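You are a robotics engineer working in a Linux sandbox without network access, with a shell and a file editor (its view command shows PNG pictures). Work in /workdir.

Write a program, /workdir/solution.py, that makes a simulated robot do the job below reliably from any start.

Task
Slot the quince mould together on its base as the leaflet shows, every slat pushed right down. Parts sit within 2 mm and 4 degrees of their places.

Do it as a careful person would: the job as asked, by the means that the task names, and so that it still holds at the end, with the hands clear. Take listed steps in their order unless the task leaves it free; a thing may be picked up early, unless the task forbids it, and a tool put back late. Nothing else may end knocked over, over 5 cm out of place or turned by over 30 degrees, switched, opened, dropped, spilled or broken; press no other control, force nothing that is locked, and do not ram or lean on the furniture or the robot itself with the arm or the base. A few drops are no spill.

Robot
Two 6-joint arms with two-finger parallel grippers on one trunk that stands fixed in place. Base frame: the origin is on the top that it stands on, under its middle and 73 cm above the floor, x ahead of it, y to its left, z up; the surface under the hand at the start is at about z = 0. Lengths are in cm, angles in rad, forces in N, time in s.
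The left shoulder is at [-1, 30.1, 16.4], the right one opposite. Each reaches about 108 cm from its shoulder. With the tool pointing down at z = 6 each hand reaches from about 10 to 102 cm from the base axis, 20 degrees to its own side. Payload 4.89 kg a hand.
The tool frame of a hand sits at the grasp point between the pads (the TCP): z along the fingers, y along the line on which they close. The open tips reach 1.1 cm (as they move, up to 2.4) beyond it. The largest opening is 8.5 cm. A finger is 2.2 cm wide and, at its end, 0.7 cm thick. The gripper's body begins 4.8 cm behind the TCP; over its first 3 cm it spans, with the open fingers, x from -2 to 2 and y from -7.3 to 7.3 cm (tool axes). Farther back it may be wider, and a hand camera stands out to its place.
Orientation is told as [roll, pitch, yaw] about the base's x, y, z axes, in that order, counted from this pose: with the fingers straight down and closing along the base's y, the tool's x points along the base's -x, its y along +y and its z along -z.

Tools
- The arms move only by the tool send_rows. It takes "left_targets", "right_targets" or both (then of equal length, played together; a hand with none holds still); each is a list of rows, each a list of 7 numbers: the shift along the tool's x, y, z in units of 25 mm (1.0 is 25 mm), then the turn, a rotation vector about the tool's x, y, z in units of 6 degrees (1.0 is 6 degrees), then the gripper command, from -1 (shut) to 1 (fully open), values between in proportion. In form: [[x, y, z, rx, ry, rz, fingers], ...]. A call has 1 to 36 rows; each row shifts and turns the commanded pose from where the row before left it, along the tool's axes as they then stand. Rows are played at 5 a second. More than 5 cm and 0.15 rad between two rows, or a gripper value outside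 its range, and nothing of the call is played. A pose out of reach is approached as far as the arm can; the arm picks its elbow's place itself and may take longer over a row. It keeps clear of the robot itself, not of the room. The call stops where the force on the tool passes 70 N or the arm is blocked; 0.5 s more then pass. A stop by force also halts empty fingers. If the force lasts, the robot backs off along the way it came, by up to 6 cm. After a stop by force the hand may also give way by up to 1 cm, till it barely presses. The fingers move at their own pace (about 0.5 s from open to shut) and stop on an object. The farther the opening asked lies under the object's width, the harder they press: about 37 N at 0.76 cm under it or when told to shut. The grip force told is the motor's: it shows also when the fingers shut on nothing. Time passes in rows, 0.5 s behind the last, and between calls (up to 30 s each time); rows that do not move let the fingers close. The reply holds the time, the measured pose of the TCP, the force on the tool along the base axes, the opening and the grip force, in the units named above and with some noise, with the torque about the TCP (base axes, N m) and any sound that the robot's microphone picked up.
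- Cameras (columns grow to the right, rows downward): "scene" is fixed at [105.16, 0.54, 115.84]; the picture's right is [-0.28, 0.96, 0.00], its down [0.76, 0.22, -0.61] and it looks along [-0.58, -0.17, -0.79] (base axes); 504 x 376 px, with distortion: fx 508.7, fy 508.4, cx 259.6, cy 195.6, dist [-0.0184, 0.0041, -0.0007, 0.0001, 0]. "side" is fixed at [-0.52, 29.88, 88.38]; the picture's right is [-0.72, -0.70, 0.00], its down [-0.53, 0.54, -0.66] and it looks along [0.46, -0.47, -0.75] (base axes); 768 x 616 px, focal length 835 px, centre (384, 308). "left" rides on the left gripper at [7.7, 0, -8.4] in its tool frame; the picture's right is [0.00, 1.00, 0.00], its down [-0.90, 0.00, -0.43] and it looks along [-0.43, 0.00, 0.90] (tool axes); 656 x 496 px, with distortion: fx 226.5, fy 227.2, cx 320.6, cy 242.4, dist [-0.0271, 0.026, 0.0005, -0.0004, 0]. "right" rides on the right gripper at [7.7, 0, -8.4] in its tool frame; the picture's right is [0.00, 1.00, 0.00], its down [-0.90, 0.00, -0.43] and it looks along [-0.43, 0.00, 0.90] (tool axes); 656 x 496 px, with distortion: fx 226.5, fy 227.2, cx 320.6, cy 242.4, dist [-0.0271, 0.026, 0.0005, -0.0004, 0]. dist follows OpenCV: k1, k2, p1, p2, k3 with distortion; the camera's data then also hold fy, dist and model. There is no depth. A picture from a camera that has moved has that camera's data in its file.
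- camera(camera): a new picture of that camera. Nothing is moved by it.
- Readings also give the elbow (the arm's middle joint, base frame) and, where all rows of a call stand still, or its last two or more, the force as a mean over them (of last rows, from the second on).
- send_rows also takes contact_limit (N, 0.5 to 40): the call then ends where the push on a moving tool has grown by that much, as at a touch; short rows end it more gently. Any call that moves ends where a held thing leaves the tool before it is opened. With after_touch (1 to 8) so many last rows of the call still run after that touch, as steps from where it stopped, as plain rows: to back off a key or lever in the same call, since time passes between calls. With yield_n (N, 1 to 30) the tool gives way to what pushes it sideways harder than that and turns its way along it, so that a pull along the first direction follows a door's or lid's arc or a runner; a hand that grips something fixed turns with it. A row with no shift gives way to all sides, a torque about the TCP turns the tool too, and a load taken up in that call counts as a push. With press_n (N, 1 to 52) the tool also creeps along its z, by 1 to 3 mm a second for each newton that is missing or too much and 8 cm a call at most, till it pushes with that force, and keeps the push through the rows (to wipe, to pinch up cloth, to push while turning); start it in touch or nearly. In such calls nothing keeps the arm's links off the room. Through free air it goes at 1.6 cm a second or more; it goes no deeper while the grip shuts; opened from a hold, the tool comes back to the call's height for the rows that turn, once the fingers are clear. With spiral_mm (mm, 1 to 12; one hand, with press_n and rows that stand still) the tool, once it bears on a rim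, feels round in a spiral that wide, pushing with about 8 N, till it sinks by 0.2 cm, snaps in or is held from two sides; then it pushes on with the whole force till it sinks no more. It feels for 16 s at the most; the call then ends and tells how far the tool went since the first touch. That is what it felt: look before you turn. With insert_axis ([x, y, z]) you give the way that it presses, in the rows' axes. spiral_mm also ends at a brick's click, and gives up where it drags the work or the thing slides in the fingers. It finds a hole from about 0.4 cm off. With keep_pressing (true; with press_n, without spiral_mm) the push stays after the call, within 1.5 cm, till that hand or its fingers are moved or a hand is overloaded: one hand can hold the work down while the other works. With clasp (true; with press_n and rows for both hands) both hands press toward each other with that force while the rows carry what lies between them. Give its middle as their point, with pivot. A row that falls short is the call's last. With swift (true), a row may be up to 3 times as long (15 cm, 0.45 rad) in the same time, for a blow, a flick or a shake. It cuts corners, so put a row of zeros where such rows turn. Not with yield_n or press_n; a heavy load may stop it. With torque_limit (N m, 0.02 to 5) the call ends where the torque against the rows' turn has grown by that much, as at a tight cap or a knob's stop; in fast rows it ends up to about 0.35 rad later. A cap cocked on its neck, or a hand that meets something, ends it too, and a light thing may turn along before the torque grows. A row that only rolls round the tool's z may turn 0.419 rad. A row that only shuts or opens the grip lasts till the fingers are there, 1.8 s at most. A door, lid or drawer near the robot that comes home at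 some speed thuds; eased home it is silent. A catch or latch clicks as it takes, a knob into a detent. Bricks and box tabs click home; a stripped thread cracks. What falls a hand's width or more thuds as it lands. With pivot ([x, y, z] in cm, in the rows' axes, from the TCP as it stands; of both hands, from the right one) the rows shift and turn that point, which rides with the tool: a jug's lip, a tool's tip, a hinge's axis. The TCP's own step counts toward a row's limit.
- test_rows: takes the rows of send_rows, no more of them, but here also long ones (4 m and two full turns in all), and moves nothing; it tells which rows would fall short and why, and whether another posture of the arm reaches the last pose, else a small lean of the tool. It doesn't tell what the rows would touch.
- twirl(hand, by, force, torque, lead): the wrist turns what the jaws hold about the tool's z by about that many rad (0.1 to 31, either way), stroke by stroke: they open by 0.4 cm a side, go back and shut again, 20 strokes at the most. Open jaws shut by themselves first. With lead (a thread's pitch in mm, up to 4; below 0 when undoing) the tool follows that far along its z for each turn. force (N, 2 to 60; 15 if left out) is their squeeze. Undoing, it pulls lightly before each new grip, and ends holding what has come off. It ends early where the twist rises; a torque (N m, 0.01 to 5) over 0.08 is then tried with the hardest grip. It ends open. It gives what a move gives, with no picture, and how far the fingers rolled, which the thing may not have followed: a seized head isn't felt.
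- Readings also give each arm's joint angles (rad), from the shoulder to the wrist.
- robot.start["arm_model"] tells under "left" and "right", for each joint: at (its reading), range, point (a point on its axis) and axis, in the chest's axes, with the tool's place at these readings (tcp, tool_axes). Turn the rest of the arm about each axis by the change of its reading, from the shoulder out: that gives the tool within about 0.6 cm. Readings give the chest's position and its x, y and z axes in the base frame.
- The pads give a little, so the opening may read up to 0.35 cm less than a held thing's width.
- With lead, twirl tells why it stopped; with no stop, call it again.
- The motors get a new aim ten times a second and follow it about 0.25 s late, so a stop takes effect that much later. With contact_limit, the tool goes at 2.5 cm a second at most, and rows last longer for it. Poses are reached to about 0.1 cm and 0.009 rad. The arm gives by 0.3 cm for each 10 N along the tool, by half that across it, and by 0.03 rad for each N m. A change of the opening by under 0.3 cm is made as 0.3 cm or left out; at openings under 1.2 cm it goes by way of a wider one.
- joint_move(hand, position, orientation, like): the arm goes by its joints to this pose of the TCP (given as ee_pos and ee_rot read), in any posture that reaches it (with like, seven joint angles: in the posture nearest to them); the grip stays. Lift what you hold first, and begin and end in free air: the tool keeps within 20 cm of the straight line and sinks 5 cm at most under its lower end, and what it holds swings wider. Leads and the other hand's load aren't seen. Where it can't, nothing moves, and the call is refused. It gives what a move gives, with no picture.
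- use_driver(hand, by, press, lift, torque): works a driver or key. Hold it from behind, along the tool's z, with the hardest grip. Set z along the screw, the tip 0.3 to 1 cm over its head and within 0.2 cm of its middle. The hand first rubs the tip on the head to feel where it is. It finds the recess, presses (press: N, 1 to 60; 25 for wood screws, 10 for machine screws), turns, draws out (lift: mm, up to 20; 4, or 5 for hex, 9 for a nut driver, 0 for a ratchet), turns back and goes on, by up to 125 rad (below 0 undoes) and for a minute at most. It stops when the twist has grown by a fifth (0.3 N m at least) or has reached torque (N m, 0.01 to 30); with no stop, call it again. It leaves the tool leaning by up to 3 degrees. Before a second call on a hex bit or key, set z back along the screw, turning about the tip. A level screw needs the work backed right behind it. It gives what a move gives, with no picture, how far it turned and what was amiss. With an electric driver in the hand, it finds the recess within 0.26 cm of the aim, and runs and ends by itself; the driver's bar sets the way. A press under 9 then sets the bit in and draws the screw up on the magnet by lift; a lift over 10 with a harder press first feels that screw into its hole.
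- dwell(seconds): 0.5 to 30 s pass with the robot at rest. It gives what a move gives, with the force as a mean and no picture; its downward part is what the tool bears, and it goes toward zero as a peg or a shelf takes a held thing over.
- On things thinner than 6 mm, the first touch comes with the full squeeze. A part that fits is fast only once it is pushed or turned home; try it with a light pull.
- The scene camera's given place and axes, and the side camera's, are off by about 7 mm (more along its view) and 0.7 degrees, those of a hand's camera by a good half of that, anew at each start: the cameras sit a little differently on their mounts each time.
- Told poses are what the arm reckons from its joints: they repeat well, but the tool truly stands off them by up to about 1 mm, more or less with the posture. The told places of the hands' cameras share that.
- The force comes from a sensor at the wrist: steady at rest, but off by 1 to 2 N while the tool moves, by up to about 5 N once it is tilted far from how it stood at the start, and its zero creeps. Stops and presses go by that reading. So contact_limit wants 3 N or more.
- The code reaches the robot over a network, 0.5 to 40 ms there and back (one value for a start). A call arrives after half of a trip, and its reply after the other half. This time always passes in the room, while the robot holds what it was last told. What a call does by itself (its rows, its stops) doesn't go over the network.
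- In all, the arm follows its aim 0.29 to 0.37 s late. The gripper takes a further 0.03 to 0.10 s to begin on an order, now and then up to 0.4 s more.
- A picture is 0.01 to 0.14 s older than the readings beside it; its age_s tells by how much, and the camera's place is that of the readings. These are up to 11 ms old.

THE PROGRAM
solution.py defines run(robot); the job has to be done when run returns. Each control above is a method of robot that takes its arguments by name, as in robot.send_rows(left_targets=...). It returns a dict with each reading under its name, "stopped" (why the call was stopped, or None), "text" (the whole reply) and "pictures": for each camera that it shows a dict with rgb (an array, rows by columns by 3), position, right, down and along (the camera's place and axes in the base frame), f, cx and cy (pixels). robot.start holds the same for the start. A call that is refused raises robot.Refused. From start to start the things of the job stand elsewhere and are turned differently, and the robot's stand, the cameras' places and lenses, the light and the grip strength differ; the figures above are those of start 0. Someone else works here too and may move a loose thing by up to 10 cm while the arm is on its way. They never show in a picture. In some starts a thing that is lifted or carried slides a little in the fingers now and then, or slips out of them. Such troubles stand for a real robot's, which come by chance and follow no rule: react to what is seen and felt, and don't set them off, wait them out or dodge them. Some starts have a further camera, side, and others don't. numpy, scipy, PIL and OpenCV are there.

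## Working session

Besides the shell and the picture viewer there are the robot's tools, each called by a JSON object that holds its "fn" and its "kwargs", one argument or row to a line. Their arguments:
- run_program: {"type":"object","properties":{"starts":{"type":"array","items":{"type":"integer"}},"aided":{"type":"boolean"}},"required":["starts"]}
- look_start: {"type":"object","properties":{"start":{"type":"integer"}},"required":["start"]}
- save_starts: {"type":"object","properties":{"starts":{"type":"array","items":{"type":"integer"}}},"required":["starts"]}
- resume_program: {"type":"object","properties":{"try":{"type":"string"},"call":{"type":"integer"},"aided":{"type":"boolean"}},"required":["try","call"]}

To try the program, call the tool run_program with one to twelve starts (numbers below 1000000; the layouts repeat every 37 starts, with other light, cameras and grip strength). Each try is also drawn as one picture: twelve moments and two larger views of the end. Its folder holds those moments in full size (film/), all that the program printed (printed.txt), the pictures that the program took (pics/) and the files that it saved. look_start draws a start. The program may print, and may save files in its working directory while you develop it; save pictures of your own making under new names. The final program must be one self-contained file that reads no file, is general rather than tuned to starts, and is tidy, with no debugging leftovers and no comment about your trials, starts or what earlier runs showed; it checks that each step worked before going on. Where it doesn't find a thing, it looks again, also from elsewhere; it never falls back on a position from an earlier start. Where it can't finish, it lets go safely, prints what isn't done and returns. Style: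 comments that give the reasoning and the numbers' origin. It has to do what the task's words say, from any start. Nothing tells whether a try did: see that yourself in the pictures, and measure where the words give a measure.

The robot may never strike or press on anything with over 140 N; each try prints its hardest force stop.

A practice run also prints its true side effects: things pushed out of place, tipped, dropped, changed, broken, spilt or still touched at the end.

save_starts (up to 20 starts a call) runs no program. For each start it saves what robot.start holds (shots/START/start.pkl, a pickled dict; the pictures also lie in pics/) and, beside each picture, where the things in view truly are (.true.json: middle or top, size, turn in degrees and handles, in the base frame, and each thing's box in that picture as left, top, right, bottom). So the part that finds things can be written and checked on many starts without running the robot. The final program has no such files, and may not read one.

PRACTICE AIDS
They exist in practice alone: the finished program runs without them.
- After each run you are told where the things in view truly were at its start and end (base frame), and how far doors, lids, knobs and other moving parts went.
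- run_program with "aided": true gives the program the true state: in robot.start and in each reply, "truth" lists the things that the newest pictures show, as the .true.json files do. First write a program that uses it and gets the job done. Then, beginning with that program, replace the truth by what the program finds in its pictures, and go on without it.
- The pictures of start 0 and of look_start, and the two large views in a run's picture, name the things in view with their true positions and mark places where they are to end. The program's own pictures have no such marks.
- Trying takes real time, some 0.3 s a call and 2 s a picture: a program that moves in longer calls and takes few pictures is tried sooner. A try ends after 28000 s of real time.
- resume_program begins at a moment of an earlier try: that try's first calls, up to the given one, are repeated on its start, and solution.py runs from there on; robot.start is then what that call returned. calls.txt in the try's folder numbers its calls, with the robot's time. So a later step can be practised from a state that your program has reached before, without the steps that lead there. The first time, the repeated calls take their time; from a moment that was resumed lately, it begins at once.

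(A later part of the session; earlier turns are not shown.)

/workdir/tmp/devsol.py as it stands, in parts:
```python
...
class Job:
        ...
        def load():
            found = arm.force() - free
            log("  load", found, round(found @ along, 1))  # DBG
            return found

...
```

View /workdir/runs/045_start108/film.png

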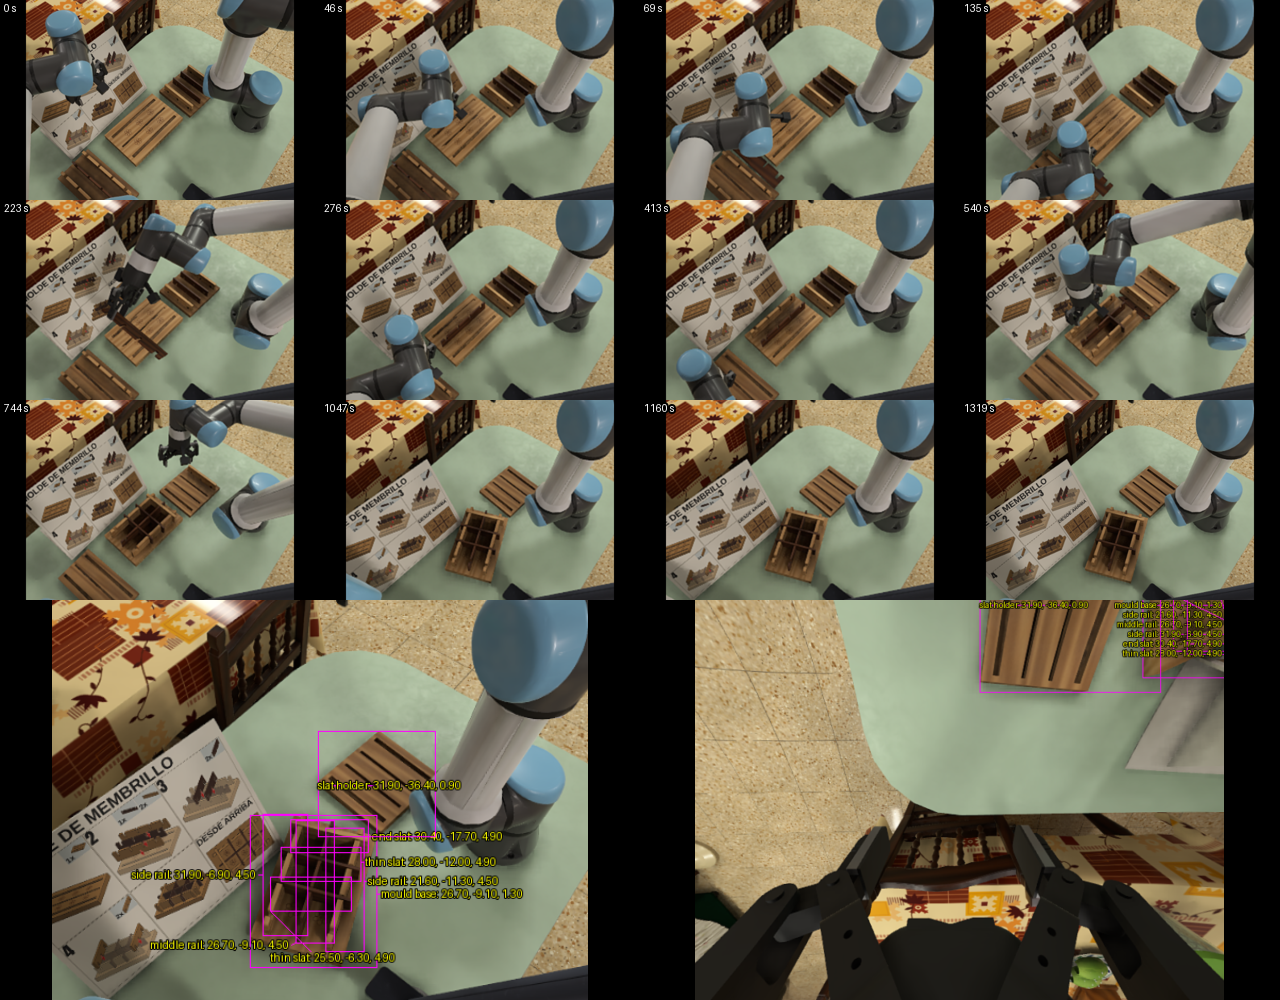

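```bash
cd /workdir && sed -n '212,312p' runs/045_start108/log.txt | grep -v "stops so far" | cut -c1-190 | awk 'NR<8 || NR>12' ; awk '$2>805 && $2<945 {printf "%s:%s:%s ", $1,$2,substr($4,1,1)}' runs/045_start108/calls.txt; grep -n "def hand_over" -A 36 src/e_task.py | grep "DBG"
```

```text
DELIBERATE DROP at row 4 of 16
STOP 731.6 deliberate
SETBACK Setback('the second end slat slipped out of the fingers')
leaflet 47.54739800926305 -24.44134839456948 10.035913036917892
 spot 111 base (34.91 -10.62 2.58 | 0.1 0.3 86.4) 0.91 856
 spot 111 rail holder (32.65 16.53 1.77 | -0.3 0.2 -0.3) 0.85 373
 spot 111 rail holder (32.65 16.53 1.77 | -0.3 0.2 -0.3) 0.84 372
 spot 117 rail holder (32.58 16.64 1.79 | -0.1 -0.0 -0.4) 0.86 88
 spot 117 slat holder (31.95 -36.33 1.71 | 0.1 0.0 -5.3) 0.74 3157
 spot 117 slat holder (31.95 -36.33 1.71 | 0.1 0.0 -5.3) 0.74 3159
FOUND second end slat [117, 118, 119, 120, 121, 122] (31.08 -43.52 3.04 | -0.1 0.1 -5.3) 0.093
PICK right roll 0 (2.40 0.00 -0.46 | 0.0 0.0 0.0) at (33.44 -43.75 4.77 | -0.1 -0.0 -5.3) 2.8 -1.1
NOTE 816.5 heard thud
STOP 816.5 stopped in row 14 (right hand): the held thing left the tool; the commanded pose is now the measured one
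SETBACK Setback('the second end slat slipped out of the fingers')
leaflet 47.51874757638117 -24.267903457731947 -8.701803457732032
 spot 124 base (34.93 -10.63 2.66 | -0.0 0.1 86.3) 1.0 242
 spot 124 rail holder (32.46 16.64 1.80 | 0.0 0.0 0.7) 1.0 55
 spot 124 rail holder (32.46 16.64 1.80 | 0.0 0.0 0.7) 1.0 55
 spot 124 rail holder (32.46 16.64 1.80 | 0.0 0.0 0.7) 1.0 55
 spot 124 rail holder (32.46 16.64 1.80 | 0.0 0.0 0.7) 1.0 55
 spot 124 slat holder (31.87 -36.30 1.74 | -0.0 -0.3 -5.4) 0.86 1481
FOUND second end slat [124, 125, 126, 127, 128, 129] (66.22 -55.61 0.50 | -90.0 0.0 -179.1) 0.181
leaflet 51.589982470567875 -24.51646369455017 -21.133963694550186
 spot 130 base (34.94 -10.44 2.60 | 0.0 0.0 86.3) 1.0 48
 spot 130 base (34.94 -10.44 2.60 | 0.0 0.0 86.3) 1.0 48
 spot 130 base (34.94 -10.44 2.60 | 0.0 0.0 86.3) 1.0 48
 spot 130 base (34.94 -10.44 2.60 | 0.0 0.0 86.3) 1.0 48
 spot 130 rail holder (32.58 16.64 1.80 | 0.0 0.0 -0.4) 0.0 0
 spot 130 rail holder (32.58 16.64 1.80 | 0.0 0.0 -0.4) 0.0 0
 spot 130 rail holder (32.58 16.64 1.80 | 0.0 0.0 -0.4) 0.0 0
 spot 130 rail holder (32.58 16.64 1.80 | 0.0 0.0 -0.4) 0.0 0
 spot 130 slat holder (31.73 -36.24 1.78 | 0.1 0.1 -5.4) 0.85 278
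 spot 130 slat holder (31.73 -36.24 1.78 | 0.1 0.1 -5.4) 0.85 277
FOUND second end slat [130, 131, 132, 133, 134, 135] (66.19 -55.57 0.50 | 90.0 0.0 0.9) 0.217
  no reach left (63.79 -55.61 2.23 | 0.0 0.0 0.9) (row 12: joint 3 at its end (1 is at the shoulder); short by 7.0 cm an
  no reach left (62.59 -55.63 2.23 | 0.0 0.0 0.9) (row 12: joint 3 at its end (1 is at the shoulder); short by 6.3 cm an
PICK right roll 1 (-2.40 -1.73 -2.25 | 90.0 0.0 0.0) at (68.59 -55.53 2.23 | 0.0 0.0 -179.1) 6.3 0.9
  no reach right (26.07 -1.88 26.22 | 45.0 0.0 17.2) (row 6: joint 6 at its end (1 is at the shoulder); short by 8.1 cm and
  no reach right (25.60 -1.22 26.22 | 45.0 0.0 0.0) (row 6: joint 6 at its end (1 is at the shoulder); short by 8.5 cm and
  no reach right (25.35 -0.46 26.22 | 45.0 0.0 -17.2) (row 6: joint 6 at its end (1 is at the shoulder); short by 4.1 cm and
  no reach right (25.60 -1.22 26.22 | 45.0 0.0 0.0) (row 6: joint 6 at its end (1 is at the shoulder); short by 8.5 cm and
  no reach right (25.60 -1.22 26.22 | 45.0 0.0 0.0) (row 6: joint 6 at its end (1 is at the shoulder); short by 8.5 cm and
  no reach right (26.07 -1.88 26.22 | 45.0 0.0 17.2) (row 6: joint 6 at its end (1 is at the shoulder); short by 8.1 cm and
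  no reach right (25.30 -0.97 25.72 | 43.7 -12.1 -4.9) (row 6: joint 6 at its end (1 is at the shoulder); short by 3.4 cm and
  no reach right (25.35 -0.46 26.22 | 45.0 0.0 -17.2) (row 6: joint 6 at its end (1 is at the shoulder); short by 4.1 cm and
  no reach right (25.71 -1.73 25.72 | 43.7 -12.1 12.3) (row 6: joint 6 at its end (1 is at the shoulder); short by 8.2 cm and
  no reach right (26.07 -1.88 26.22 | 45.0 0.0 17.2) (row 6: joint 6 at its end (1 is at the shoulder); short by 8.1 cm and
  no reach right (25.35 -0.46 26.22 | 45.0 0.0 -17.2) (row 6: joint 6 at its end (1 is at the shoulder); short by 4.1 cm and
  no reach right (26.32 -2.33 25.72 | 43.7 -12.1 29.5) (row 6: joint 6 at its end (1 is at the shoulder); short by 7.5 cm and
  no reach right (26.32 -2.33 25.72 | 43.7 -12.1 29.5) (row 6: joint 6 at its end (1 is at the shoulder); short by 7.5 cm and
  no reach right (25.30 -0.97 25.72 | 43.7 -12.1 -4.9) (row 6: joint 6 at its end (1 is at the shoulder); short by 3.4 cm and
  no reach right (25.30 -0.97 25.72 | 43.7 -12.1 -4.9) (row 6: joint 6 at its end (1 is at the shoulder); short by 3.4 cm and
  no reach right (25.35 -0.46 26.22 | 45.0 0.0 -17.2) (row 6: joint 6 at its end (1 is at the shoulder); short by 4.1 cm and
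  no reach right (25.71 -1.73 25.72 | 43.7 -12.1 12.3) (row 6: joint 6 at its end (1 is at the shoulder); short by 8.2 cm and
  no reach right (25.60 -1.22 26.22 | 45.0 0.0 0.0) (row 6: joint 6 at its end (1 is at the shoulder); short by 8.5 cm and
  no reach right (25.71 -1.73 25.72 | 43.7 -12.1 12.3) (row 6: joint 6 at its end (1 is at the shoulder); short by 8.2 cm and
  no reach right (26.07 -1.88 26.22 | 45.0 0.0 17.2) (row 6: joint 6 at its end (1 is at the shoulder); short by 8.1 cm and
SETBACK Setback('the second end slat could not be passed to the other hand')
  no reach right (25.60 -1.22 26.22 | 45.0 0.0 0.0) (row 5: joint 6 at its end (1 is at the shoulder); short by 8.5 cm and
  no reach right (26.07 -1.88 26.22 | 45.0 0.0 17.2) (row 5: joint 6 at its end (1 is at the shoulder); short by 8.1 cm and
  no reach right (25.35 -0.46 26.22 | 45.0 0.0 -17.2) (row 5: joint 6 at its end (1 is at the shoulder); short by 4.1 cm and
  no reach right (25.60 -1.22 26.22 | 45.0 0.0 0.0) (row 5: joint 6 at its end (1 is at the shoulder); short by 8.5 cm and
  no reach right (25.60 -1.22 26.22 | 45.0 0.0 0.0) (row 5: joint 6 at its end (1 is at the shoulder); short by 8.5 cm and
  no reach right (25.35 -0.46 26.22 | 45.0 0.0 -17.2) (row 5: joint 6 at its end (1 is at the shoulder); short by 4.1 cm and
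  no reach right (25.71 -1.73 25.72 | 43.7 -12.1 12.3) (row 5: joint 6 at its end (1 is at the shoulder); short by 8.2 cm and
  no reach right (25.35 -0.46 26.22 | 45.0 0.0 -17.2) (row 5: joint 6 at its end (1 is at the shoulder); short by 4.1 cm and
  no reach right (26.07 -1.88 26.22 | 45.0 0.0 17.2) (row 5: joint 6 at its end (1 is at the shoulder); short by 8.1 cm and
  no reach right (25.30 -0.97 25.72 | 43.7 -12.1 -4.9) (row 5: joint 6 at its end (1 is at the shoulder); short by 3.4 cm and
  no reach right (26.07 -1.88 26.22 | 45.0 0.0 17.2) (row 5: joint 6 at its end (1 is at the shoulder); short by 8.1 cm and
  no reach right (25.30 -0.97 25.72 | 43.7 -12.1 -4.9) (row 5: joint 6 at its end (1 is at the shoulder); short by 3.4 cm and
  no reach right (26.32 -2.33 25.72 | 43.7 -12.1 29.5) (row 5: joint 6 at its end (1 is at the shoulder); short by 7.5 cm and
  no reach right (25.60 -1.22 26.22 | 45.0 0.0 0.0) (row 5: joint 6 at its end (1 is at the shoulder); short by 8.5 cm and
  no reach right (26.32 -2.33 25.72 | 43.7 -12.1 29.5) (row 5: joint 6 at its end (1 is at the shoulder); short by 7.5 cm and
  no reach right (25.71 -1.73 25.72 | 43.7 -12.1 12.3) (row 5: joint 6 at its end (1 is at the shoulder); short by 8.2 cm and
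  no reach right (25.71 -1.73 25.72 | 43.7 -12.1 12.3) (row 5: joint 6 at its end (1 is at the shoulder); short by 8.2 cm and
  no reach right (25.30 -0.97 25.72 | 43.7 -12.1 -4.9) (row 5: joint 6 at its end (1 is at the shoulder); short by 3.4 cm and
  no reach right (25.60 -1.22 26.22 | 45.0 0.0 0.0) (row 5: joint 6 at its end (1 is at the shoulder); short by 8.5 cm and
  no reach right (26.32 -2.33 25.72 | 43.7 -12.1 29.5) (row 5: joint 6 at its end (1 is at the shoulder); short by 7.5 cm and
SETBACK Setback('the second end slat could not be passed to the other hand')
STOP 918.5 stopped in row 20 (right hand): the force on the tool passed its limit at 120 N (the readings are from after t
SETBACK Setback('the right arm was held up')
STOP 921.6 stopped in row 4 (right hand): the force on the tool passed its limit at 70 N (the readings are from after the
SETBACK Setback('the right arm was held up')
STOP 925.4 stopped in row 6 (right hand): the force on the tool passed its limit at 70 N (the readings are from after the
SETBACK Setback('the right arm was held up')
445:809.4:s 446:810.8:s 447:813.1:s 448:816.5:s 449:816.6:t 450:820.4:s 451:820.4:c 452:820.5:t 453:823.8:s 454:823.8:c 455:823.8:t 456:826.1:s 457:826.1:c 458:826.2:t 459:829.4:s 460:829.5:c 461:829.5:t 462:831.8:s 463:831.8:c 464:831.9:t 465:835.1:s 466:835.1:c 467:851.9:t 468:854.5:s 469:854.6:c 470:854.6:t 471:857.9:s 472:857.9:c 473:858.0:t 474:860.2:s 475:860.2:c 476:860.3:t 477:863.5:s 478:863.6:c 479:863.6:t 480:865.9:s 481:865.9:c 482:866.0:t 483:869.2:s 484:869.2:c 485:891.6:s 486:891.6:t 487:891.6:t 488:891.7:t 489:899.5:s 490:899.5:c 491:904.4:s 492:905.9:s 493:908.1:s 494:908.2:t 495:908.3:t 496:908.3:t 497:908.3:t 498:908.4:t 499:908.4:t 500:908.4:t 501:908.5:t 502:908.5:t 503:908.5:t 504:908.5:t 505:908.6:t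 506:908.6:t 507:908.6:t 508:908.7:t 509:908.7:t 510:908.7:t 511:908.8:t 512:908.8:t 513:908.8:t 514:910.7:s 515:910.8:t 516:910.8:t 517:910.9:t 518:910.9:t 519:910.9:t 520:911.0:t 521:911.0:t 522:911.0:t 523:911.1:t 524:911.1:t 525:911.1:t 526:911.1:t 527:911.2:t 528:911.2:t 529:911.2:t 530:911.3:t 531:911.3:t 532:911.3:t 533:911.4:t 534:911.4:t 535:913.2:s 536:913.3:t 537:918.5:s 538:920.3:s 539:920.4:t 540:921.6:s 541:923.6:s 542:923.8:t 543:925.4:s 544:927.2:s 545:927.3:t 546:929.5:s 547:929.6:c 548:931.8:s 549:933.2:s 550:935.2:s 551:942.5:s 552:942.6:t 492-            log("MEET", giver.side, fmt(offer), "taker roll", hold.roll, fmt(inv(hold.grasp)), fmt(goal))  # DBG
```

```bash
cd /workdir && python3 - <<'E'
import pickle,glob,numpy as np
np.set_printoptions(precision=2,suppress=True,linewidth=200)
fs=sorted(glob.glob('shots/*/start.pkl'),key=lambda f:int(f.split('/')[1]))
s=pickle.load(open(fs[0],'rb'))
for side in ('left','right'):
    m=s['arm_model'][side]
    for k,v in m.items(): print(side,k,np.array(v).round(2).tolist() if not isinstance(v,str) else v)
R=[]
for f in fs:
    s=pickle.load(open(f,'rb'))
    R.append([*s['left_ee_pos'],s['left_ee_rot'][2],s['left_joint angles'][0],s['left_joint angles'][-1],*s['right_ee_pos'],s['right_ee_rot'][2],s['right_joint angles'][0],s['right_joint angles'][-1]])
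R=np.array(R); print(len(R)); print(R[:6]); print(R.min(0)); print(R.max(0))
E
for r in runs/045_*; do echo $r $(grep "^leaflet" $r/log.txt | awk '{printf "(%.0f %.0f %.0f) ",$2,$3,$4}'); done; grep -n "\.route(\|\.travel(\|gate" src/[a-e]*.py | cut -c1-170
```

```text
left at [0.53, 0.16, 0.0, 1.51, 1.68, 1.57, 0.53]
left range [[-2.97, 2.97], [-1.66, 1.95], [0.0, 0.0], [0.03, 2.86], [-1.15, 4.76], [-2.97, 2.97], [-3.05, 3.05]]
left point [[6.0, 42.0, 0.0], [-0.99, 30.1, 0.0], [-0.99, 30.1, 0.0], [11.64, 37.88, 41.93], [45.24, 18.15, 37.71], [38.81, 7.19, 37.71], [47.44, 2.12, 27.72]]
left axis [[0.0, 0.0, -1.0], [0.51, 0.86, 0.0], [0.0, 0.0, 0.0], [0.51, 0.86, 0.0], [-0.51, -0.86, 0.0], [0.86, -0.51, 0.0], [-0.0, 0.0, 1.0]]
runs/045_start101 (47 -30 10) (47 -29 9) (47 -26 10) (47 -30 11) (47 -30 9) (47 -30 10)
runs/045_start103 (46 -30 10) (46 -30 10) (46 -30 9) (46 -30 8) (46 -29 -5) (46 -30 -15) (46 -30 -6) (46 -30 -19) (46 -30 -18) (46 -6 9) (46 -29 11)
runs/045_start105 (47 -29 14) (47 -28 14) (47 -24 12) (47 -28 10) (47 -27 5) (47 -28 -5) (47 -28 6) (47 -28 -7) (47 -28 11)
runs/045_start108 (47 -25 14) (47 -25 14) (48 -26 15) (48 -20 13) (48 -25 14) (48 -25 14) (48 -25 1) (48 -24 10) (47 -24 -17) (48 -24 -9) (52 -25 -21) (41 -5 24) (41 8 21) (41 7 24) (41 10 24) (55 9 24) (52 8 24) (41 -11 7) (41 -11 22)
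runs/045_start97 (47 -33 8) (47 -33 8) (47 -20 7) (47 -31 4) (47 -31 4) (47 -31 -11) (47 -31 -6) (47 -31 -4) (47 -31 2) (47 -31 3)
runs/045_start99 (47 -30 9) (46 -30 8) (47 -30 10) (47 -30 9) (47 -30 -1) (47 -30 9)
src/d_arm.py:18:        self.gate, self.rest = self.parking()
src/d_arm.py:21:        """The gate through which the hand goes round the leaflet, and the place beyond it where it waits.
src/d_arm.py:101:        start = self.gate if self.parked else over(self.aim)
src/d_arm.py:109:        self.go(*self.route(goal, z), rest=1, **how)
src/d_arm.py:113:            self.gate, self.rest = self.parking()
src/d_arm.py:114:            self.go(*self.route(self.gate, CARRY_Z + 6), self.rest)
src/e_task.py:51:            if arm.reaches(arm.route(goal, SURVEY_Z)):
src/e_task.py:52:                arm.travel(goal, SURVEY_Z)
src/e_task.py:66:            arm.travel(at(*self.base.pose[:2, 3], CARRY_Z, yaw) @ at(3, dy))
src/e_task.py:97:                if arm.reaches(arm.route(T @ inv(grasp), CARRY_Z)):
src/e_task.py:111:        arm.travel(above, opening=part.thickness + 2)
src/e_task.py:164:        arm.travel(at(z=4) @ goal)
src/e_task.py:189:            if arm.reaches(arm.route(first @ inv(part.grasp), CARRY_Z)):
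src/e_task.py:198:            arm.travel(at(z=max(3, CARRY_Z - goal[2, 3])) @ goal)
src/e_task.py:296:        arm.travel(at(z=2.5) @ top, 0, opening=0)
src/e_task.py:335:                    if free and arm.reaches(arm.route(goal, SEARCH_Z)):
src/e_task.py:336:                        arm.travel(goal, SEARCH_Z, opening=MAX_OPENING)
src/e_task.py:396:            if arm.reaches(arm.route(goal @ at(z=4), SEARCH_Z) + [goal]):
src/e_task.py:398:                arm.travel(goal @ at(z=4), SEARCH_Z, opening=opening)
src/e_task.py:418:                if arm.reaches(arm.route(way.hand, SEARCH_Z) + [end, at(z=SEARCH_Z - end[2, 3]) @ end]):
src/e_task.py:433:        arm.travel(at(z=3) @ way.hand, SEARCH_Z, opening=0)
src/e_task.py:486:            way = giver.route(above, SEARCH_Z) + [offer]
src/e_task.py:490:            if not taker.reaches(taker.route(goal @ at(z=9), 0) + [goal]):
src/e_task.py:493:            taker.travel(goal @ at(z=9), 0, opening=hold.width + 3)
src/e_task.py:509:        arm.travel(at(z=5) @ goal, opening=rail.thickness + 3)
src/e_task.py:543:            if arm.reaches(arm.route(goal, SEARCH_Z)):
src/e_task.py:553:            arm.travel(at(z=SEARCH_Z - goal[2, 3]) @ goal, SEARCH_Z)
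src/e_task.py:614:                arm.travel(arm.rest, SURVEY_Z + 8, opening=0)Traceback (most recent call last):
  File "<stdin>", line 7, in <module>
numpy._core._exceptions._UFuncOutputCastingError: Cannot cast ufunc 'multiply' output from dtype('float64') to dtype('bool') with casting rule 'same_kind'
```

```bash
cd /workdir && for r in runs/045_start{97,99,101,103,105}; do echo "== $r"; grep "SETBACK\|^PICK\|^FOUND\|leant\|^SLIDE" $r/log.txt | cut -c1-130; done
```

```text
== runs/045_start97
SETBACK Setback('the first side rail slipped out of the fingers')
FOUND first side rail [24, 25, 26, 27, 28, 29] (36.57 10.05 4.40 | 0.2 -0.0 -5.0) 0.108
PICK left roll 0 (0.00 0.00 -0.66 | 0.0 0.0 0.0) at (36.57 10.04 6.34 | 0.2 -0.0 -5.0) 2.8 -0.94
SETBACK Setback('the first thin slat slipped out of the fingers')
FOUND first thin slat [51, 52, 53, 54, 55, 56] (33.64 -35.35 3.56 | -29.4 1.0 -175.4) 0.095
FOUND first thin slat [57, 58, 59, 60, 61, 62] (33.64 -35.26 3.53 | 32.4 -1.0 4.6) 0.106
SLIDE right False (42.91 -34.51 4.40 | 0.0 0.0 4.6) [-8.672 -0.702  0.   ] 3.2
FOUND first thin slat [64, 65, 66, 67, 68, 69] (26.02 -35.46 3.03 | 0.3 0.2 10.5) 0.085
PICK right roll 0 (3.12 0.00 -0.57 | 0.0 17.2 0.0) at (29.09 -34.90 4.69 | 0.3 17.4 10.6) 2.4 -0.46
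SETBACK Setback('the first thin slat slipped out of the fingers')
FOUND first thin slat [77, 78, 79, 80, 81, 82] (49.19 -48.06 0.30 | -90.0 0.0 -2.9) 0.208
FOUND first thin slat [83, 84, 85, 86, 87, 88] (49.18 -48.05 0.30 | 90.0 0.0 177.1) 0.241
PICK right roll 1 (-2.40 -1.93 -2.25 | 90.0 0.0 0.0) at (46.78 -47.93 2.23 | 0.0 -0.0 -2.9) 6.3 0.48
SETBACK Setback('the second end slat slipped out of the fingers')
FOUND second end slat [122, 123, 124, 125, 126, 127] (28.56 -37.76 4.07 | -0.5 -0.2 8.8) 0.095
FOUND second end slat [128, 129, 130, 131, 132, 133] (28.57 -37.78 4.04 | 0.2 -0.0 -171.4) 0.115
PICK right roll 0 (2.40 0.00 -0.46 | 0.0 0.0 0.0) at (30.94 -37.41 5.83 | -0.2 0.0 8.6) 2.8 -1.06
== runs/045_start99
SETBACK Setback('the base was lost from sight')
SETBACK Setback('the base was lost from sight')
SETBACK Setback('the second side rail slipped out of the fingers')
FOUND second side rail [38, 39, 40, 41, 42, 43] (33.68 8.73 2.84 | 77.0 -0.0 -31.0) 0.196
PICK left roll -1 (7.30 0.96 -2.60 | -90.0 0.0 0.0) at (40.05 5.15 3.78 | -13.0 -0.0 -31.0) 7.0 0.73
SETBACK Setback('the second thin slat slipped out of the fingers')
FOUND second thin slat [68, 69, 70, 71, 72, 73] (32.22 -30.73 2.10 | 90.0 0.0 176.3) 0.085
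SLIDE right False (41.50 -31.33 4.40 | 0.0 0.0 -3.7) [-6.187  0.403  0.   ] 3.2
FOUND second thin slat [75, 76, 77, 78, 79, 80] (26.65 -30.38 2.10 | -90.0 0.0 -4.0) 0.142
PICK right roll 1 (-2.96 -2.32 -2.25 | 90.0 0.0 17.2) at (23.70 -30.18 4.42 | 0.0 17.2 -4.0) 6.3 2.08
SETBACK Setback('the second end slat slipped out of the fingers')
FOUND second end slat [108, 109, 110, 111, 112, 113] (31.69 -30.32 4.02 | -0.0 0.2 -166.8) 0.122
PICK right roll 0 (2.40 0.00 -0.46 | 0.0 0.0 0.0) at (34.01 -29.78 5.82 | 0.0 -0.2 13.2) 2.8 -1.01
== runs/045_start101
SETBACK Setback('the first side rail slipped out of the fingers')
FOUND first side rail [24, 25, 26, 27, 28, 29] (34.46 5.56 2.21 | 74.2 5.1 4.7) 0.173
PICK left roll -1 (-6.20 1.46 -2.60 | -90.0 0.0 0.0) at (28.39 5.47 4.15 | -15.8 5.1 4.7) 5.9 1.43
SETBACK Setback('the first thin slat slipped out of the fingers')
FOUND first thin slat [53, 54, 55, 56, 57, 58] (32.03 -22.89 4.77 | 0.6 -0.0 170.8) 0.105
SLIDE right True (32.04 -22.86 9.72 | 0.0 0.0 -9.2) [ 3.653 -0.591  0.   ] 8.1
FOUND first thin slat [60, 61, 62, 63, 64, 65] (35.26 -23.29 4.79 | -0.1 0.0 170.9) 0.119
PICK right roll 0 (2.40 0.00 -0.47 | 0.0 0.0 0.0) at (37.63 -23.67 6.58 | 0.1 -0.0 -9.1) 2.4 -0.99
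SETBACK Setback('the second end slat slipped out of the fingers')
FOUND second end slat [94, 95, 96, 97, 98, 99] (32.30 -34.33 2.30 | 90.0 0.0 -179.2) 0.259
PICK right roll 1 (-2.40 -1.73 -2.25 | 90.0 0.0 0.0) at (29.90 -34.36 4.03 | -0.0 -0.0 0.8) 6.3 0.54
== runs/045_start103
SETBACK Setback('the middle rail slipped out of the fingers')
FOUND middle rail [15, 16, 17, 18, 19, 20] (32.65 14.91 4.33 | 0.1 0.2 5.0) 0.098
PICK left roll 0 (0.00 0.00 -0.67 | 0.0 0.0 0.0) at (32.66 14.91 6.26 | 0.1 0.2 5.0) 2.4 -0.96
SETBACK Setback('the second thin slat slipped out of the fingers')
FOUND second thin slat [50, 51, 52, 53, 54, 55] (32.16 -30.92 3.93 | 15.9 -0.1 176.6) 0.05
FOUND second thin slat [56, 57, 58, 59, 60, 61] (32.13 -30.91 3.85 | -16.2 0.0 -3.4) 0.102
SLIDE right False (41.37 -32.26 5.20 | 0.0 0.0 -3.4) [-8.685  0.517  0.   ] 2.5
FOUND second thin slat [63, 64, 65, 66, 67, 68] (28.34 -32.54 2.10 | 90.0 0.0 176.7) 0.095
SLIDE right False (37.63 -33.07 4.40 | 0.0 0.0 -3.3) [-3.694  0.211  0.   ] 4.8
FOUND second thin slat [70, 71, 72, 73, 74, 75] (25.29 -32.32 2.10 | -90.0 0.0 -3.4) 0.126
SLIDE right False (34.57 -32.87 4.40 | 0.0 0.0 -3.4) [-6.189  0.368  0.   ] 5.3
FOUND second thin slat [77, 78, 79, 80, 81] (19.83 -31.98 1.38 | 90.3 9.4 176.3) 0.185
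SLIDE right False (29.62 -32.57 4.63 | -1.1 17.2 -3.8) [-3.692  0.237  0.   ] 6.0
FOUND second thin slat [83, 84, 85, 86, 87] (16.88 -31.82 1.14 | 90.7 7.3 176.6) 0.223
PICK right roll 1 (3.81 -1.51 -2.25 | 90.0 0.0 40.1) at (20.46 -32.01 3.12 | -0.9 32.8 -4.0) 6.3 2.23
SETBACK Setback('the left arm was held up')
SETBACK Setback('the left arm was held up')
FOUND second thin slat [94, 95, 96, 97, 98, 99] (37.64 37.80 0.30 | 90.0 0.0 -178.3) 0.249
PICK right roll 1 (-3.60 -1.93 -2.25 | 90.0 0.0 0.0) at (34.04 37.69 2.23 | 0.0 -0.0 1.7) 6.3 0.94
SETBACK Setback('the second end slat slipped out of the fingers')
FOUND second end slat [123, 124, 125, 126, 127, 128] (32.29 -38.05 2.30 | 90.0 0.0 165.9) 0.182
PICK right roll 1 (-2.40 -1.88 -2.25 | 90.0 0.0 0.0) at (29.97 -37.47 4.18 | 0.0 -0.0 -14.1) 6.3 0.62
== runs/045_start105
SETBACK Setback('the second side rail slipped out of the fingers')
FOUND second side rail [27, 28, 29, 30, 31, 32] (32.87 6.33 2.90 | -86.3 -2.0 -167.4) 0.193
PICK left roll -1 (-7.30 1.46 -2.60 | -90.0 0.0 0.0) at (25.78 4.84 4.62 | -3.7 2.0 12.6) 7.0 0.82
SETBACK Setback('the first thin slat slipped out of the fingers')
FOUND first thin slat [51, 52, 53, 54, 55, 56] (31.80 -30.52 3.86 | 33.2 0.8 -177.9) 0.042
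FOUND first thin slat [57, 58, 59, 60, 61, 62] (31.79 -30.57 3.72 | 30.9 0.1 -178.6) 0.106
SLIDE right False (41.11 -31.14 4.40 | 0.0 0.0 1.4) [-8.697 -0.217 -0.   ] 2.8
FOUND first thin slat [64, 65, 66, 67, 68, 69] (23.82 -32.72 2.10 | 90.0 0.0 -176.5) 0.133
PICK right roll -1 (1.76 1.52 -2.25 | -90.0 0.0 17.2) at (22.07 -32.83 3.62 | 0.0 -17.2 -176.5) 6.3 5.42
SETBACK Setback('the first thin slat could not be passed to the other hand')
SETBACK Setback('the first thin slat could not be passed to the other hand')
FOUND first thin slat [72, 73, 74, 75, 76, 77] (29.72 38.05 0.30 | -90.0 0.0 -179.5) 0.257
PICK left roll -1 (2.40 1.93 -2.25 | -90.0 0.0 0.0) at (32.12 38.07 2.23 | 0.0 0.0 0.5) 6.3 0.92
SETBACK Setback('the first end slat slipped out of the fingers')
FOUND first end slat [108, 109, 110, 111, 112, 113] (30.39 -25.13 1.88 | 69.3 -4.4 -11.6) 0.095
SLIDE right False (39.50 -27.00 4.40 | 0.0 0.0 -11.6) [-8.522  1.752  0.   ] 3.2
FOUND first end slat [115, 116, 117, 118, 119, 120] (22.68 -23.24 1.35 | -78.9 3.5 166.6) 0.147
PICK right roll -1 (-3.60 1.88 -2.25 | -90.0 0.0 0.0) at (19.16 -22.03 2.97 | -11.1 -3.5 -13.4) 6.3 1.49
SETBACK Setback('the first end slat did not enter the notches')
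SETBACK Setback('the first end slat did not enter the notches')
SETBACK Setback('the first end slat did not enter the notches')
SETBACK Setback('the first end slat did not enter the notches')
SETBACK Setback('the first end slat did not enter the notches')
SETBACK Setback('the first end slat did not enter the notches')
FOUND first end slat [194, 195, 196, 197, 198, 199] (32.93 -29.35 3.56 | 0.2 4.5 -178.4) 0.084
PICK right roll 0 (2.40 0.00 -0.46 | 0.0 0.0 0.0) at (35.18 -29.28 5.53 | -0.2 -4.5 1.6) 2.8 -1.03
```

```bash
cd /workdir && python3 - <<'E'
import pickle,glob,numpy as np
np.set_printoptions(precision=2,suppress=True,linewidth=200)
fs=sorted(glob.glob('shots/*/start.pkl'),key=lambda f:int(f.split('/')[1]))
s=pickle.load(open(fs[0],'rb'))
m=s['arm_model']['right']
for k in ('at','range','point','axis'): print(k,np.array(m[k],float).round(2).tolist())
R=[]
for f in fs:
    s=pickle.load(open(f,'rb'))
    R.append([*s['left_ee_pos'],s['left_ee_rot'][2],s['left_joint angles'][0],s['left_joint angles'][-1],*s['right_ee_pos'],s['right_ee_rot'][2],s['right_joint angles'][0],s['right_joint angles'][-1]])
R=np.array(R); print(len(R)); print(R[:3]); print(R.min(0)); print(R.max(0))
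E
head -34 runs/045_start99/log.txt | cut -c1-120; echo ======; grep -n "FOUND first end slat \[115" -A 75 runs/045_start105/log.txt | grep -v "spot\|leaflet\|no reach" | cut -c1-170 | head -40
```

```text
at [-0.5, -0.05, 0.0, 1.81, 1.76, 1.57, -0.5]
range [[-2.97, 2.97], [-1.66, 1.95], [0.0, 0.0], [0.03, 2.86], [-1.15, 4.76], [-2.97, 2.97], [-3.05, 3.05]]
point [[6.0, -42.0, 0.0], [12.57, -29.86, 0.0], [12.57, -29.86, 0.0], [4.46, -40.37, 42.45], [38.35, -58.71, 35.25], [44.39, -47.54, 35.25], [53.19, -52.29, 25.25]]
axis [[0.0, 0.0, 1.0], [0.48, 0.88, 0.0], [0.0, 0.0, 0.0], [0.48, 0.88, 0.0], [-0.48, -0.88, 0.0], [-0.88, 0.48, -0.0], [0.0, 0.0, -1.0]]
37
[[ 47.47   2.1   29.91   0.     0.53   0.53  53.18 -52.31  27.43  -0.    -0.5   -0.5 ]
 [ 64.18   8.62  26.53   0.     0.32   0.32  49.97 -57.68  26.67  -0.    -0.63  -0.63]
 [ 64.31   7.12  25.77  -0.     0.34   0.34  49.22 -37.86  27.96   0.    -0.22  -0.22]]
[ 38.41  -7.4   24.45  -0.     0.32   0.32  30.54 -78.18  24.48  -0.    -1.28  -1.28]
[ 64.31   8.62  35.45   0.     0.74   0.74  65.33 -28.21  34.33   0.     0.01   0.01]
 spot 0 base (31.95 -8.39 2.51 | -0.5 -0.1 -74.9) 0.97 1067
 spot 1 base (32.14 -8.42 2.51 | 0.9 -0.0 -75.0) 0.19 178
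 spot 1 base (31.45 -9.10 2.34 | 0.1 -0.1 -75.0) 1.0 945
 spot 2 base (31.39 -8.99 2.35 | 0.1 -0.1 -75.0) 0.07 107
 spot 2 base (31.94 -8.31 2.36 | -0.1 -0.2 -74.9) 0.99 1061
 spot 3 base (31.94 -8.30 2.34 | 0.1 -0.3 -74.9) 1.0 1047
 spot 4 base (31.91 -8.26 2.48 | 0.2 -0.2 -74.8) 0.07 87
 spot 4 base (31.34 -7.60 2.35 | 0.3 -0.0 -74.9) 1.0 933
calib right [-0.112 -0.552 -0.553  0.002  0.002  0.002  0.698 -0.353 -0.001 -0.001] 2.9112902059830503
leaflet 46.70700000000001 -29.94800000000002 9.05129999999971
 spot 5 slat holder (32.74 -35.18 1.57 | -0.2 0.1 -4.0) 0.95 649
 spot 6 base (31.13 -8.98 1.97 | -0.2 -0.0 -74.8) 0.95 1043
 spot 7 base (30.92 -9.02 2.80 | 1.7 0.3 -75.2) 0.22 253
 spot 7 base (30.77 -9.44 1.92 | 0.4 -0.1 -74.9) 0.22 646
 spot 7 base (28.67 -1.68 1.91 | 0.6 -0.2 -74.9) 0.3 476
 spot 7 base (30.27 -7.58 1.92 | 0.5 -0.1 -74.9) 0.28 641
 spot 7 base (30.77 -9.44 1.92 | 0.4 -0.1 -74.9) 0.22 646
 spot 7 base (31.63 -12.63 1.94 | 0.4 -0.1 -74.9) 0.11 528
 spot 7 base (29.41 -4.41 1.92 | 0.6 -0.2 -74.9) 0.06 496
SETBACK Setback('the base was lost from sight')
 spot 8 base (31.12 -9.00 1.99 | -0.1 -0.1 -74.8) 0.96 1049
 spot 9 base (30.95 -9.04 2.82 | 1.7 0.9 -75.4) 0.18 241
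 spot 9 base (30.78 -9.42 1.92 | 0.4 -0.1 -74.9) 0.22 668
 spot 9 base (28.68 -1.67 1.91 | 0.6 -0.2 -74.9) 0.29 509
 spot 9 base (30.28 -7.57 1.92 | 0.5 -0.1 -74.9) 0.28 665
 spot 9 base (30.78 -9.42 1.92 | 0.4 -0.1 -74.9) 0.22 668
 spot 9 base (31.64 -12.63 1.93 | 0.4 -0.1 -74.9) 0.14 548
 spot 9 base (29.42 -4.40 1.92 | 0.6 -0.2 -74.9) 0.08 529
SETBACK Setback('the base was lost from sight')
 spot 10 base (31.14 -9.00 1.97 | -0.0 -0.1 -74.8) 0.96 1049
 spot 11 base (30.86 -9.03 2.70 | 2.6 -0.0 -75.0) 0.16 279
 spot 11 base (30.55 -8.52 1.89 | 0.1 -0.1 -74.9) 0.94 893
 spot 12 base (31.12 -8.96 1.93 | -0.2 0.0 -74.8) 0.83 903
 spot 12 base (31.13 -8.95 1.91 | -0.1 -0.1 -74.9) 0.95 1032
======
285:FOUND first end slat [115, 116, 117, 118, 119, 120] (22.68 -23.24 1.35 | -78.9 3.5 166.6) 0.147
288-PICK right roll -1 (-3.60 1.88 -2.25 | -90.0 0.0 0.0) at (19.16 -22.03 2.97 | -11.1 -3.5 -13.4) 6.3 1.49
289-MEET right (31.05 -2.33 26.33 | -45.0 0.0 162.8) taker roll 0 (-2.40 0.00 -0.46 | 0.0 0.0 0.0) (26.08 1.92 26.27 | -45.0 -0.0 -17.2)
291-SEATED? middle rail [124, 125, 126, 127, 128, 129] [0.004 0.003 0.043] 0.72 706
292-SEATED? first side rail [124, 125, 126, 127, 128, 129] [0.003 0.037 0.012] 0.71 853
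293-SEATED? second side rail [124, 125, 126, 127, 128, 129] [0.002 0.008 0.019] 0.65 817
294-SEATED? first thin slat [124, 125, 126, 127, 128, 129] [0.013 0.025 0.087] 0.71 483
295-SEATED? second thin slat [124, 125, 126, 127, 128, 129] [0.033 0.018 0.09 ] 0.75 487
296- grasp 130 (2.39 0.01 0.47 | -0.0 -0.0 0.0) 0.55 w 0.99
298-FEEL first end slat 131 was (2.39 0.01 0.47 | -0.0 -0.0 0.0) level (2.39 0.01 0.38 | 0.2 -0.1 0.0) [-0.5  0.7  1.3]
299-  felt (1.46 0.01 0.39 | 0.2 -0.0 0.0) 0.52 [(1.91, 0.49), (1.46, 0.52), (1.62, 0.47), (0.6, 0.43)]
300- grasp 132 (1.47 0.01 0.40 | 0.2 -0.1 -0.0) 0.55 w 0.99
302- err [-0.088  0.006  2.978] [0.007 0.001 0.   ]
303- grasp 133 (1.39 0.02 0.41 | 0.2 -0.1 -0.0) 0.67 w 0.99
305- err [-0.105  0.013 -0.005] [ 0.006 -0.001  0.003]
306- grasp 134 (1.35 0.02 0.42 | 0.2 -0.1 0.0) 0.6 w 0.99
308- err [-0.067  0.002  0.004] [ 0.007 -0.001  0.003]
309-  down 2.21
310-SETBACK Setback('the first end slat did not enter the notches')
312-SEATED? middle rail [135, 136, 137, 138, 139, 140] [0.014 0.    0.052] 0.69 689
313-SEATED? first side rail [135, 136, 137, 138, 139, 140] [0.007 0.04  0.007] 0.74 886
314-SEATED? second side rail [135, 136, 137, 138, 139, 140] [0.01  0.005 0.016] 0.64 794
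315-SEATED? first thin slat [135, 136, 137, 138, 139, 140] [0.008 0.037 0.076] 0.74 491
316-SEATED? second thin slat [135, 136, 137, 138, 139, 140] [0.033 0.04  0.084] 0.76 485
317- grasp 141 (1.33 0.02 0.43 | 0.2 -0.2 0.0) 0.41 w 0.99
319-FEEL first end slat 142 was (1.33 0.02 0.43 | 0.2 -0.2 0.0) level (1.33 0.02 0.38 | 0.5 -0.2 0.0) [-0.5  0.1  1.5]
320-  felt (1.47 0.01 0.40 | 0.5 -0.2 0.1) 0.54 [(1.8, 0.53), (1.47, 0.54), (1.94, 0.51), (2.32, 0.53)]
321- grasp 143 (1.47 0.01 0.41 | 0.5 -0.2 -0.0) 0.54 w 0.99
323- err [-0.088  0.043  2.986] [-0.004 -0.003  0.001]
324- grasp 144 (1.40 0.02 0.42 | 0.5 -0.3 -0.0) 0.66 w 0.99
326- err [-0.106 -0.007  0.032] [-0.004 -0.005  0.001]
327- grasp 145 (1.47 0.01 0.43 | 0.5 -0.3 -0.0) 0.56 w 0.99
329- err [ 0.043  0.023 -0.019] [-0.004 -0.004  0.002]
330-  down 2.23
331-SETBACK Setback('the first end slat did not enter the notches')
333-SEATED? middle rail [146, 147, 148, 149, 150, 151] [0.001 0.005 0.045] 0.67 679
334-SEATED? first side rail [146, 147, 148, 149, 150, 151] [0.008 0.049 0.005] 0.73 875
335-SEATED? second side rail [146, 147, 148, 149, 150, 151] [0.007 0.    0.021] 0.64 817
336-SEATED? first thin slat [146, 147, 148, 149, 150, 151] [0.02  0.028 0.074] 0.7 472
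337-SEATED? second thin slat [146, 147, 148, 149, 150, 151] [0.026 0.033 0.088] 0.73 480
```

```bash
cd /workdir && grep -n "FOUND second thin slat \[83" -A 60 runs/045_start103/log.txt | grep -v "spot\|leaflet" | cut -c1-230 | head -16; cat src/d_arm.py | sed -n 1,32p; grep -n "def slide(arm" -B 2 -A 24 src/e_task.py; grep -n "def along" -B 42 -A 12 src/*.py | grep "DBG"; python3 -V
```

```text
216:FOUND second thin slat [83, 84, 85, 86, 87] (16.88 -31.82 1.14 | 90.7 7.3 176.6) 0.223
217-PICK right roll 1 (3.81 -1.51 -2.25 | 90.0 0.0 40.1) at (20.46 -32.01 3.12 | -0.9 32.8 -4.0) 6.3 2.23
218-MEET right (29.94 -2.55 27.55 | 45.0 0.0 -0.0) taker roll 0 (-2.40 0.00 -0.47 | 0.0 0.0 0.0) (26.16 2.36 25.17 | -37.4 -27.1 -30.8)
219-SETBACK Setback('the left arm was held up')
220-MEET right (29.94 -2.55 27.55 | 45.0 0.0 -0.0) taker roll 0 (2.40 0.00 -0.47 | 0.0 0.0 0.0) (26.16 2.36 25.17 | 37.4 27.1 149.2)
221-SETBACK Setback('the left arm was held up')
222-  no reach right (16.00 -18.00 1.00 | 0.0 0.0 0.0) (row 5: the arm would meet the robot's body; short by 0.6 cm and 0.0 r
231-FOUND second thin slat [94, 95, 96, 97, 98, 99] (37.64 37.80 0.30 | 90.0 0.0 -178.3) 0.249
232-PICK right roll 1 (-3.60 -1.93 -2.25 | 90.0 0.0 0.0) at (34.04 37.69 2.23 | 0.0 -0.0 1.7) 6.3 0.94
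233-MEET right (24.16 -0.24 26.37 | 45.0 0.0 -17.2) taker roll 0 (2.40 0.00 -0.47 | 0.0 0.0 0.0) (30.67 0.50 26.26 | -45.0 0.0 -17.2)
235-SEATED? middle rail [103, 104, 105, 106, 107, 108] [0.011 0.001 0.024] 0.81 808
236-SEATED? first side rail [103, 104, 105, 106, 107, 108] [0.008 0.056 0.019] 0.82 931
237-SEATED? second side rail [103, 104, 105, 106, 107, 108] [0.008 0.021 0.004] 0.83 1011
238-SEATED? first thin slat [103, 104, 105, 106, 107, 108] [0.004 0.025 0.024] 0.82 543
239- grasp 109 (-2.49 0.03 0.42 | 0.0 0.1 0.0) 0.51 w 0.61
241-FEEL second thin slat 110 was (-2.49 0.03 0.42 | 0.0 0.1 0.0) level (-2.49 0.03 0.34 | 0.3 0.2 0.0) [-0.6  0.8  0.3]


# ------------------------------------------------------------------ the arms
class Arm:
    """One arm. Rows add to the commanded pose, so that pose is tracked here as aim."""

    def __init__(self, robot, side):
        self.robot, self.side = robot, side
        self.sign = 1 if side == "left" else -1
        self.reply = robot.start
        self.opening = MAX_OPENING
        self.bias = np.zeros(3)  # from the TCP as the readings tell it to the TCP as the pictures tell it
        self.eye_error = None
        self.aim = self.measured()
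        self.held = None
        x, y = robot.start["arm_model"][side]["point"][0][:2]
        self.foot = box((x - 8, x + 8), (y - 8, y + 8), (0, 24))  # up to the shoulder
        self.gate, self.rest = self.parking()

    def parking(self):
        """The gate through which the hand goes round the leaflet, and the place beyond it where it waits.

        Stretched out sideways, the upper arm stands upright and out of the other hand's way.
        A held part stays 15 short of the table's side, so that it would not fall on the floor.
        """
        outmost = np.inf if self.held is None else TABLE_MIDDLE * self.sign + TABLE_HALF - 15
        return [at(x, min(y, outmost) * self.sign, SURVEY_Z) for x, y in ((32, 46), (52, 52))]

    @property
    def parked(self):
        return norm(self.aim[:3, 3] - self.rest[:3, 3]) < 2

424-
425-    @staticmethod
426:    def slide(arm, way):
427-        """Slide a part in steps of 1.5, and tell how far the hand went.
428-
429-        A part slides at under 1 N, and 4 N on top of it add 2. With 1 N more it has jammed, and a
430-        board would soon be pushed along.
431-        """
432-        steps, ahead = int(norm(way.shift) / 1.5) + 1, way.shift / norm(way.shift)
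433-        arm.travel(at(z=3) @ way.hand, SEARCH_Z, opening=0)
434-        arm.look()
435-        free = arm.force()
436-        if arm.move(at(z=-1.0 * way.on_top) @ way.hand, step=0.2, contact_limit=4) == way.on_top:
437-            raise Setback("a loose part does not lie as it seemed to")
438-        how, most = ({"press_n": 4}, 4) if way.on_top else ({"contact_limit": 6}, 2)
439-        for _ in range(steps):
440-            done = arm.move(pose(way.shift / steps) @ arm.aim, step=0.3, rest=3, **how)
441-            log("  sliding", done, arm.read("wrist_force") - free)  # DBG
442-            if not done or (free - arm.read("wrist_force")) @ ahead > most:
443-                break
444-        arm.aim = arm.measured()
445-        gone = (arm.aim - way.hand)[:3, 3]
446-        arm.go(pose((0, 0, 0.5) - 0.5 * ahead) @ arm.aim, pose((0, 0, 5) - 0.5 * ahead) @ arm.aim, step=1)
447-        return gone
448-
449-    def retrieve(self, part):
450-        """Find a loose part, and leave it, push it home, pick it up or make room for that, as it lies."""
src/b_scene.py-215-        self.all = found  # DBG
Python 3.13.15
```

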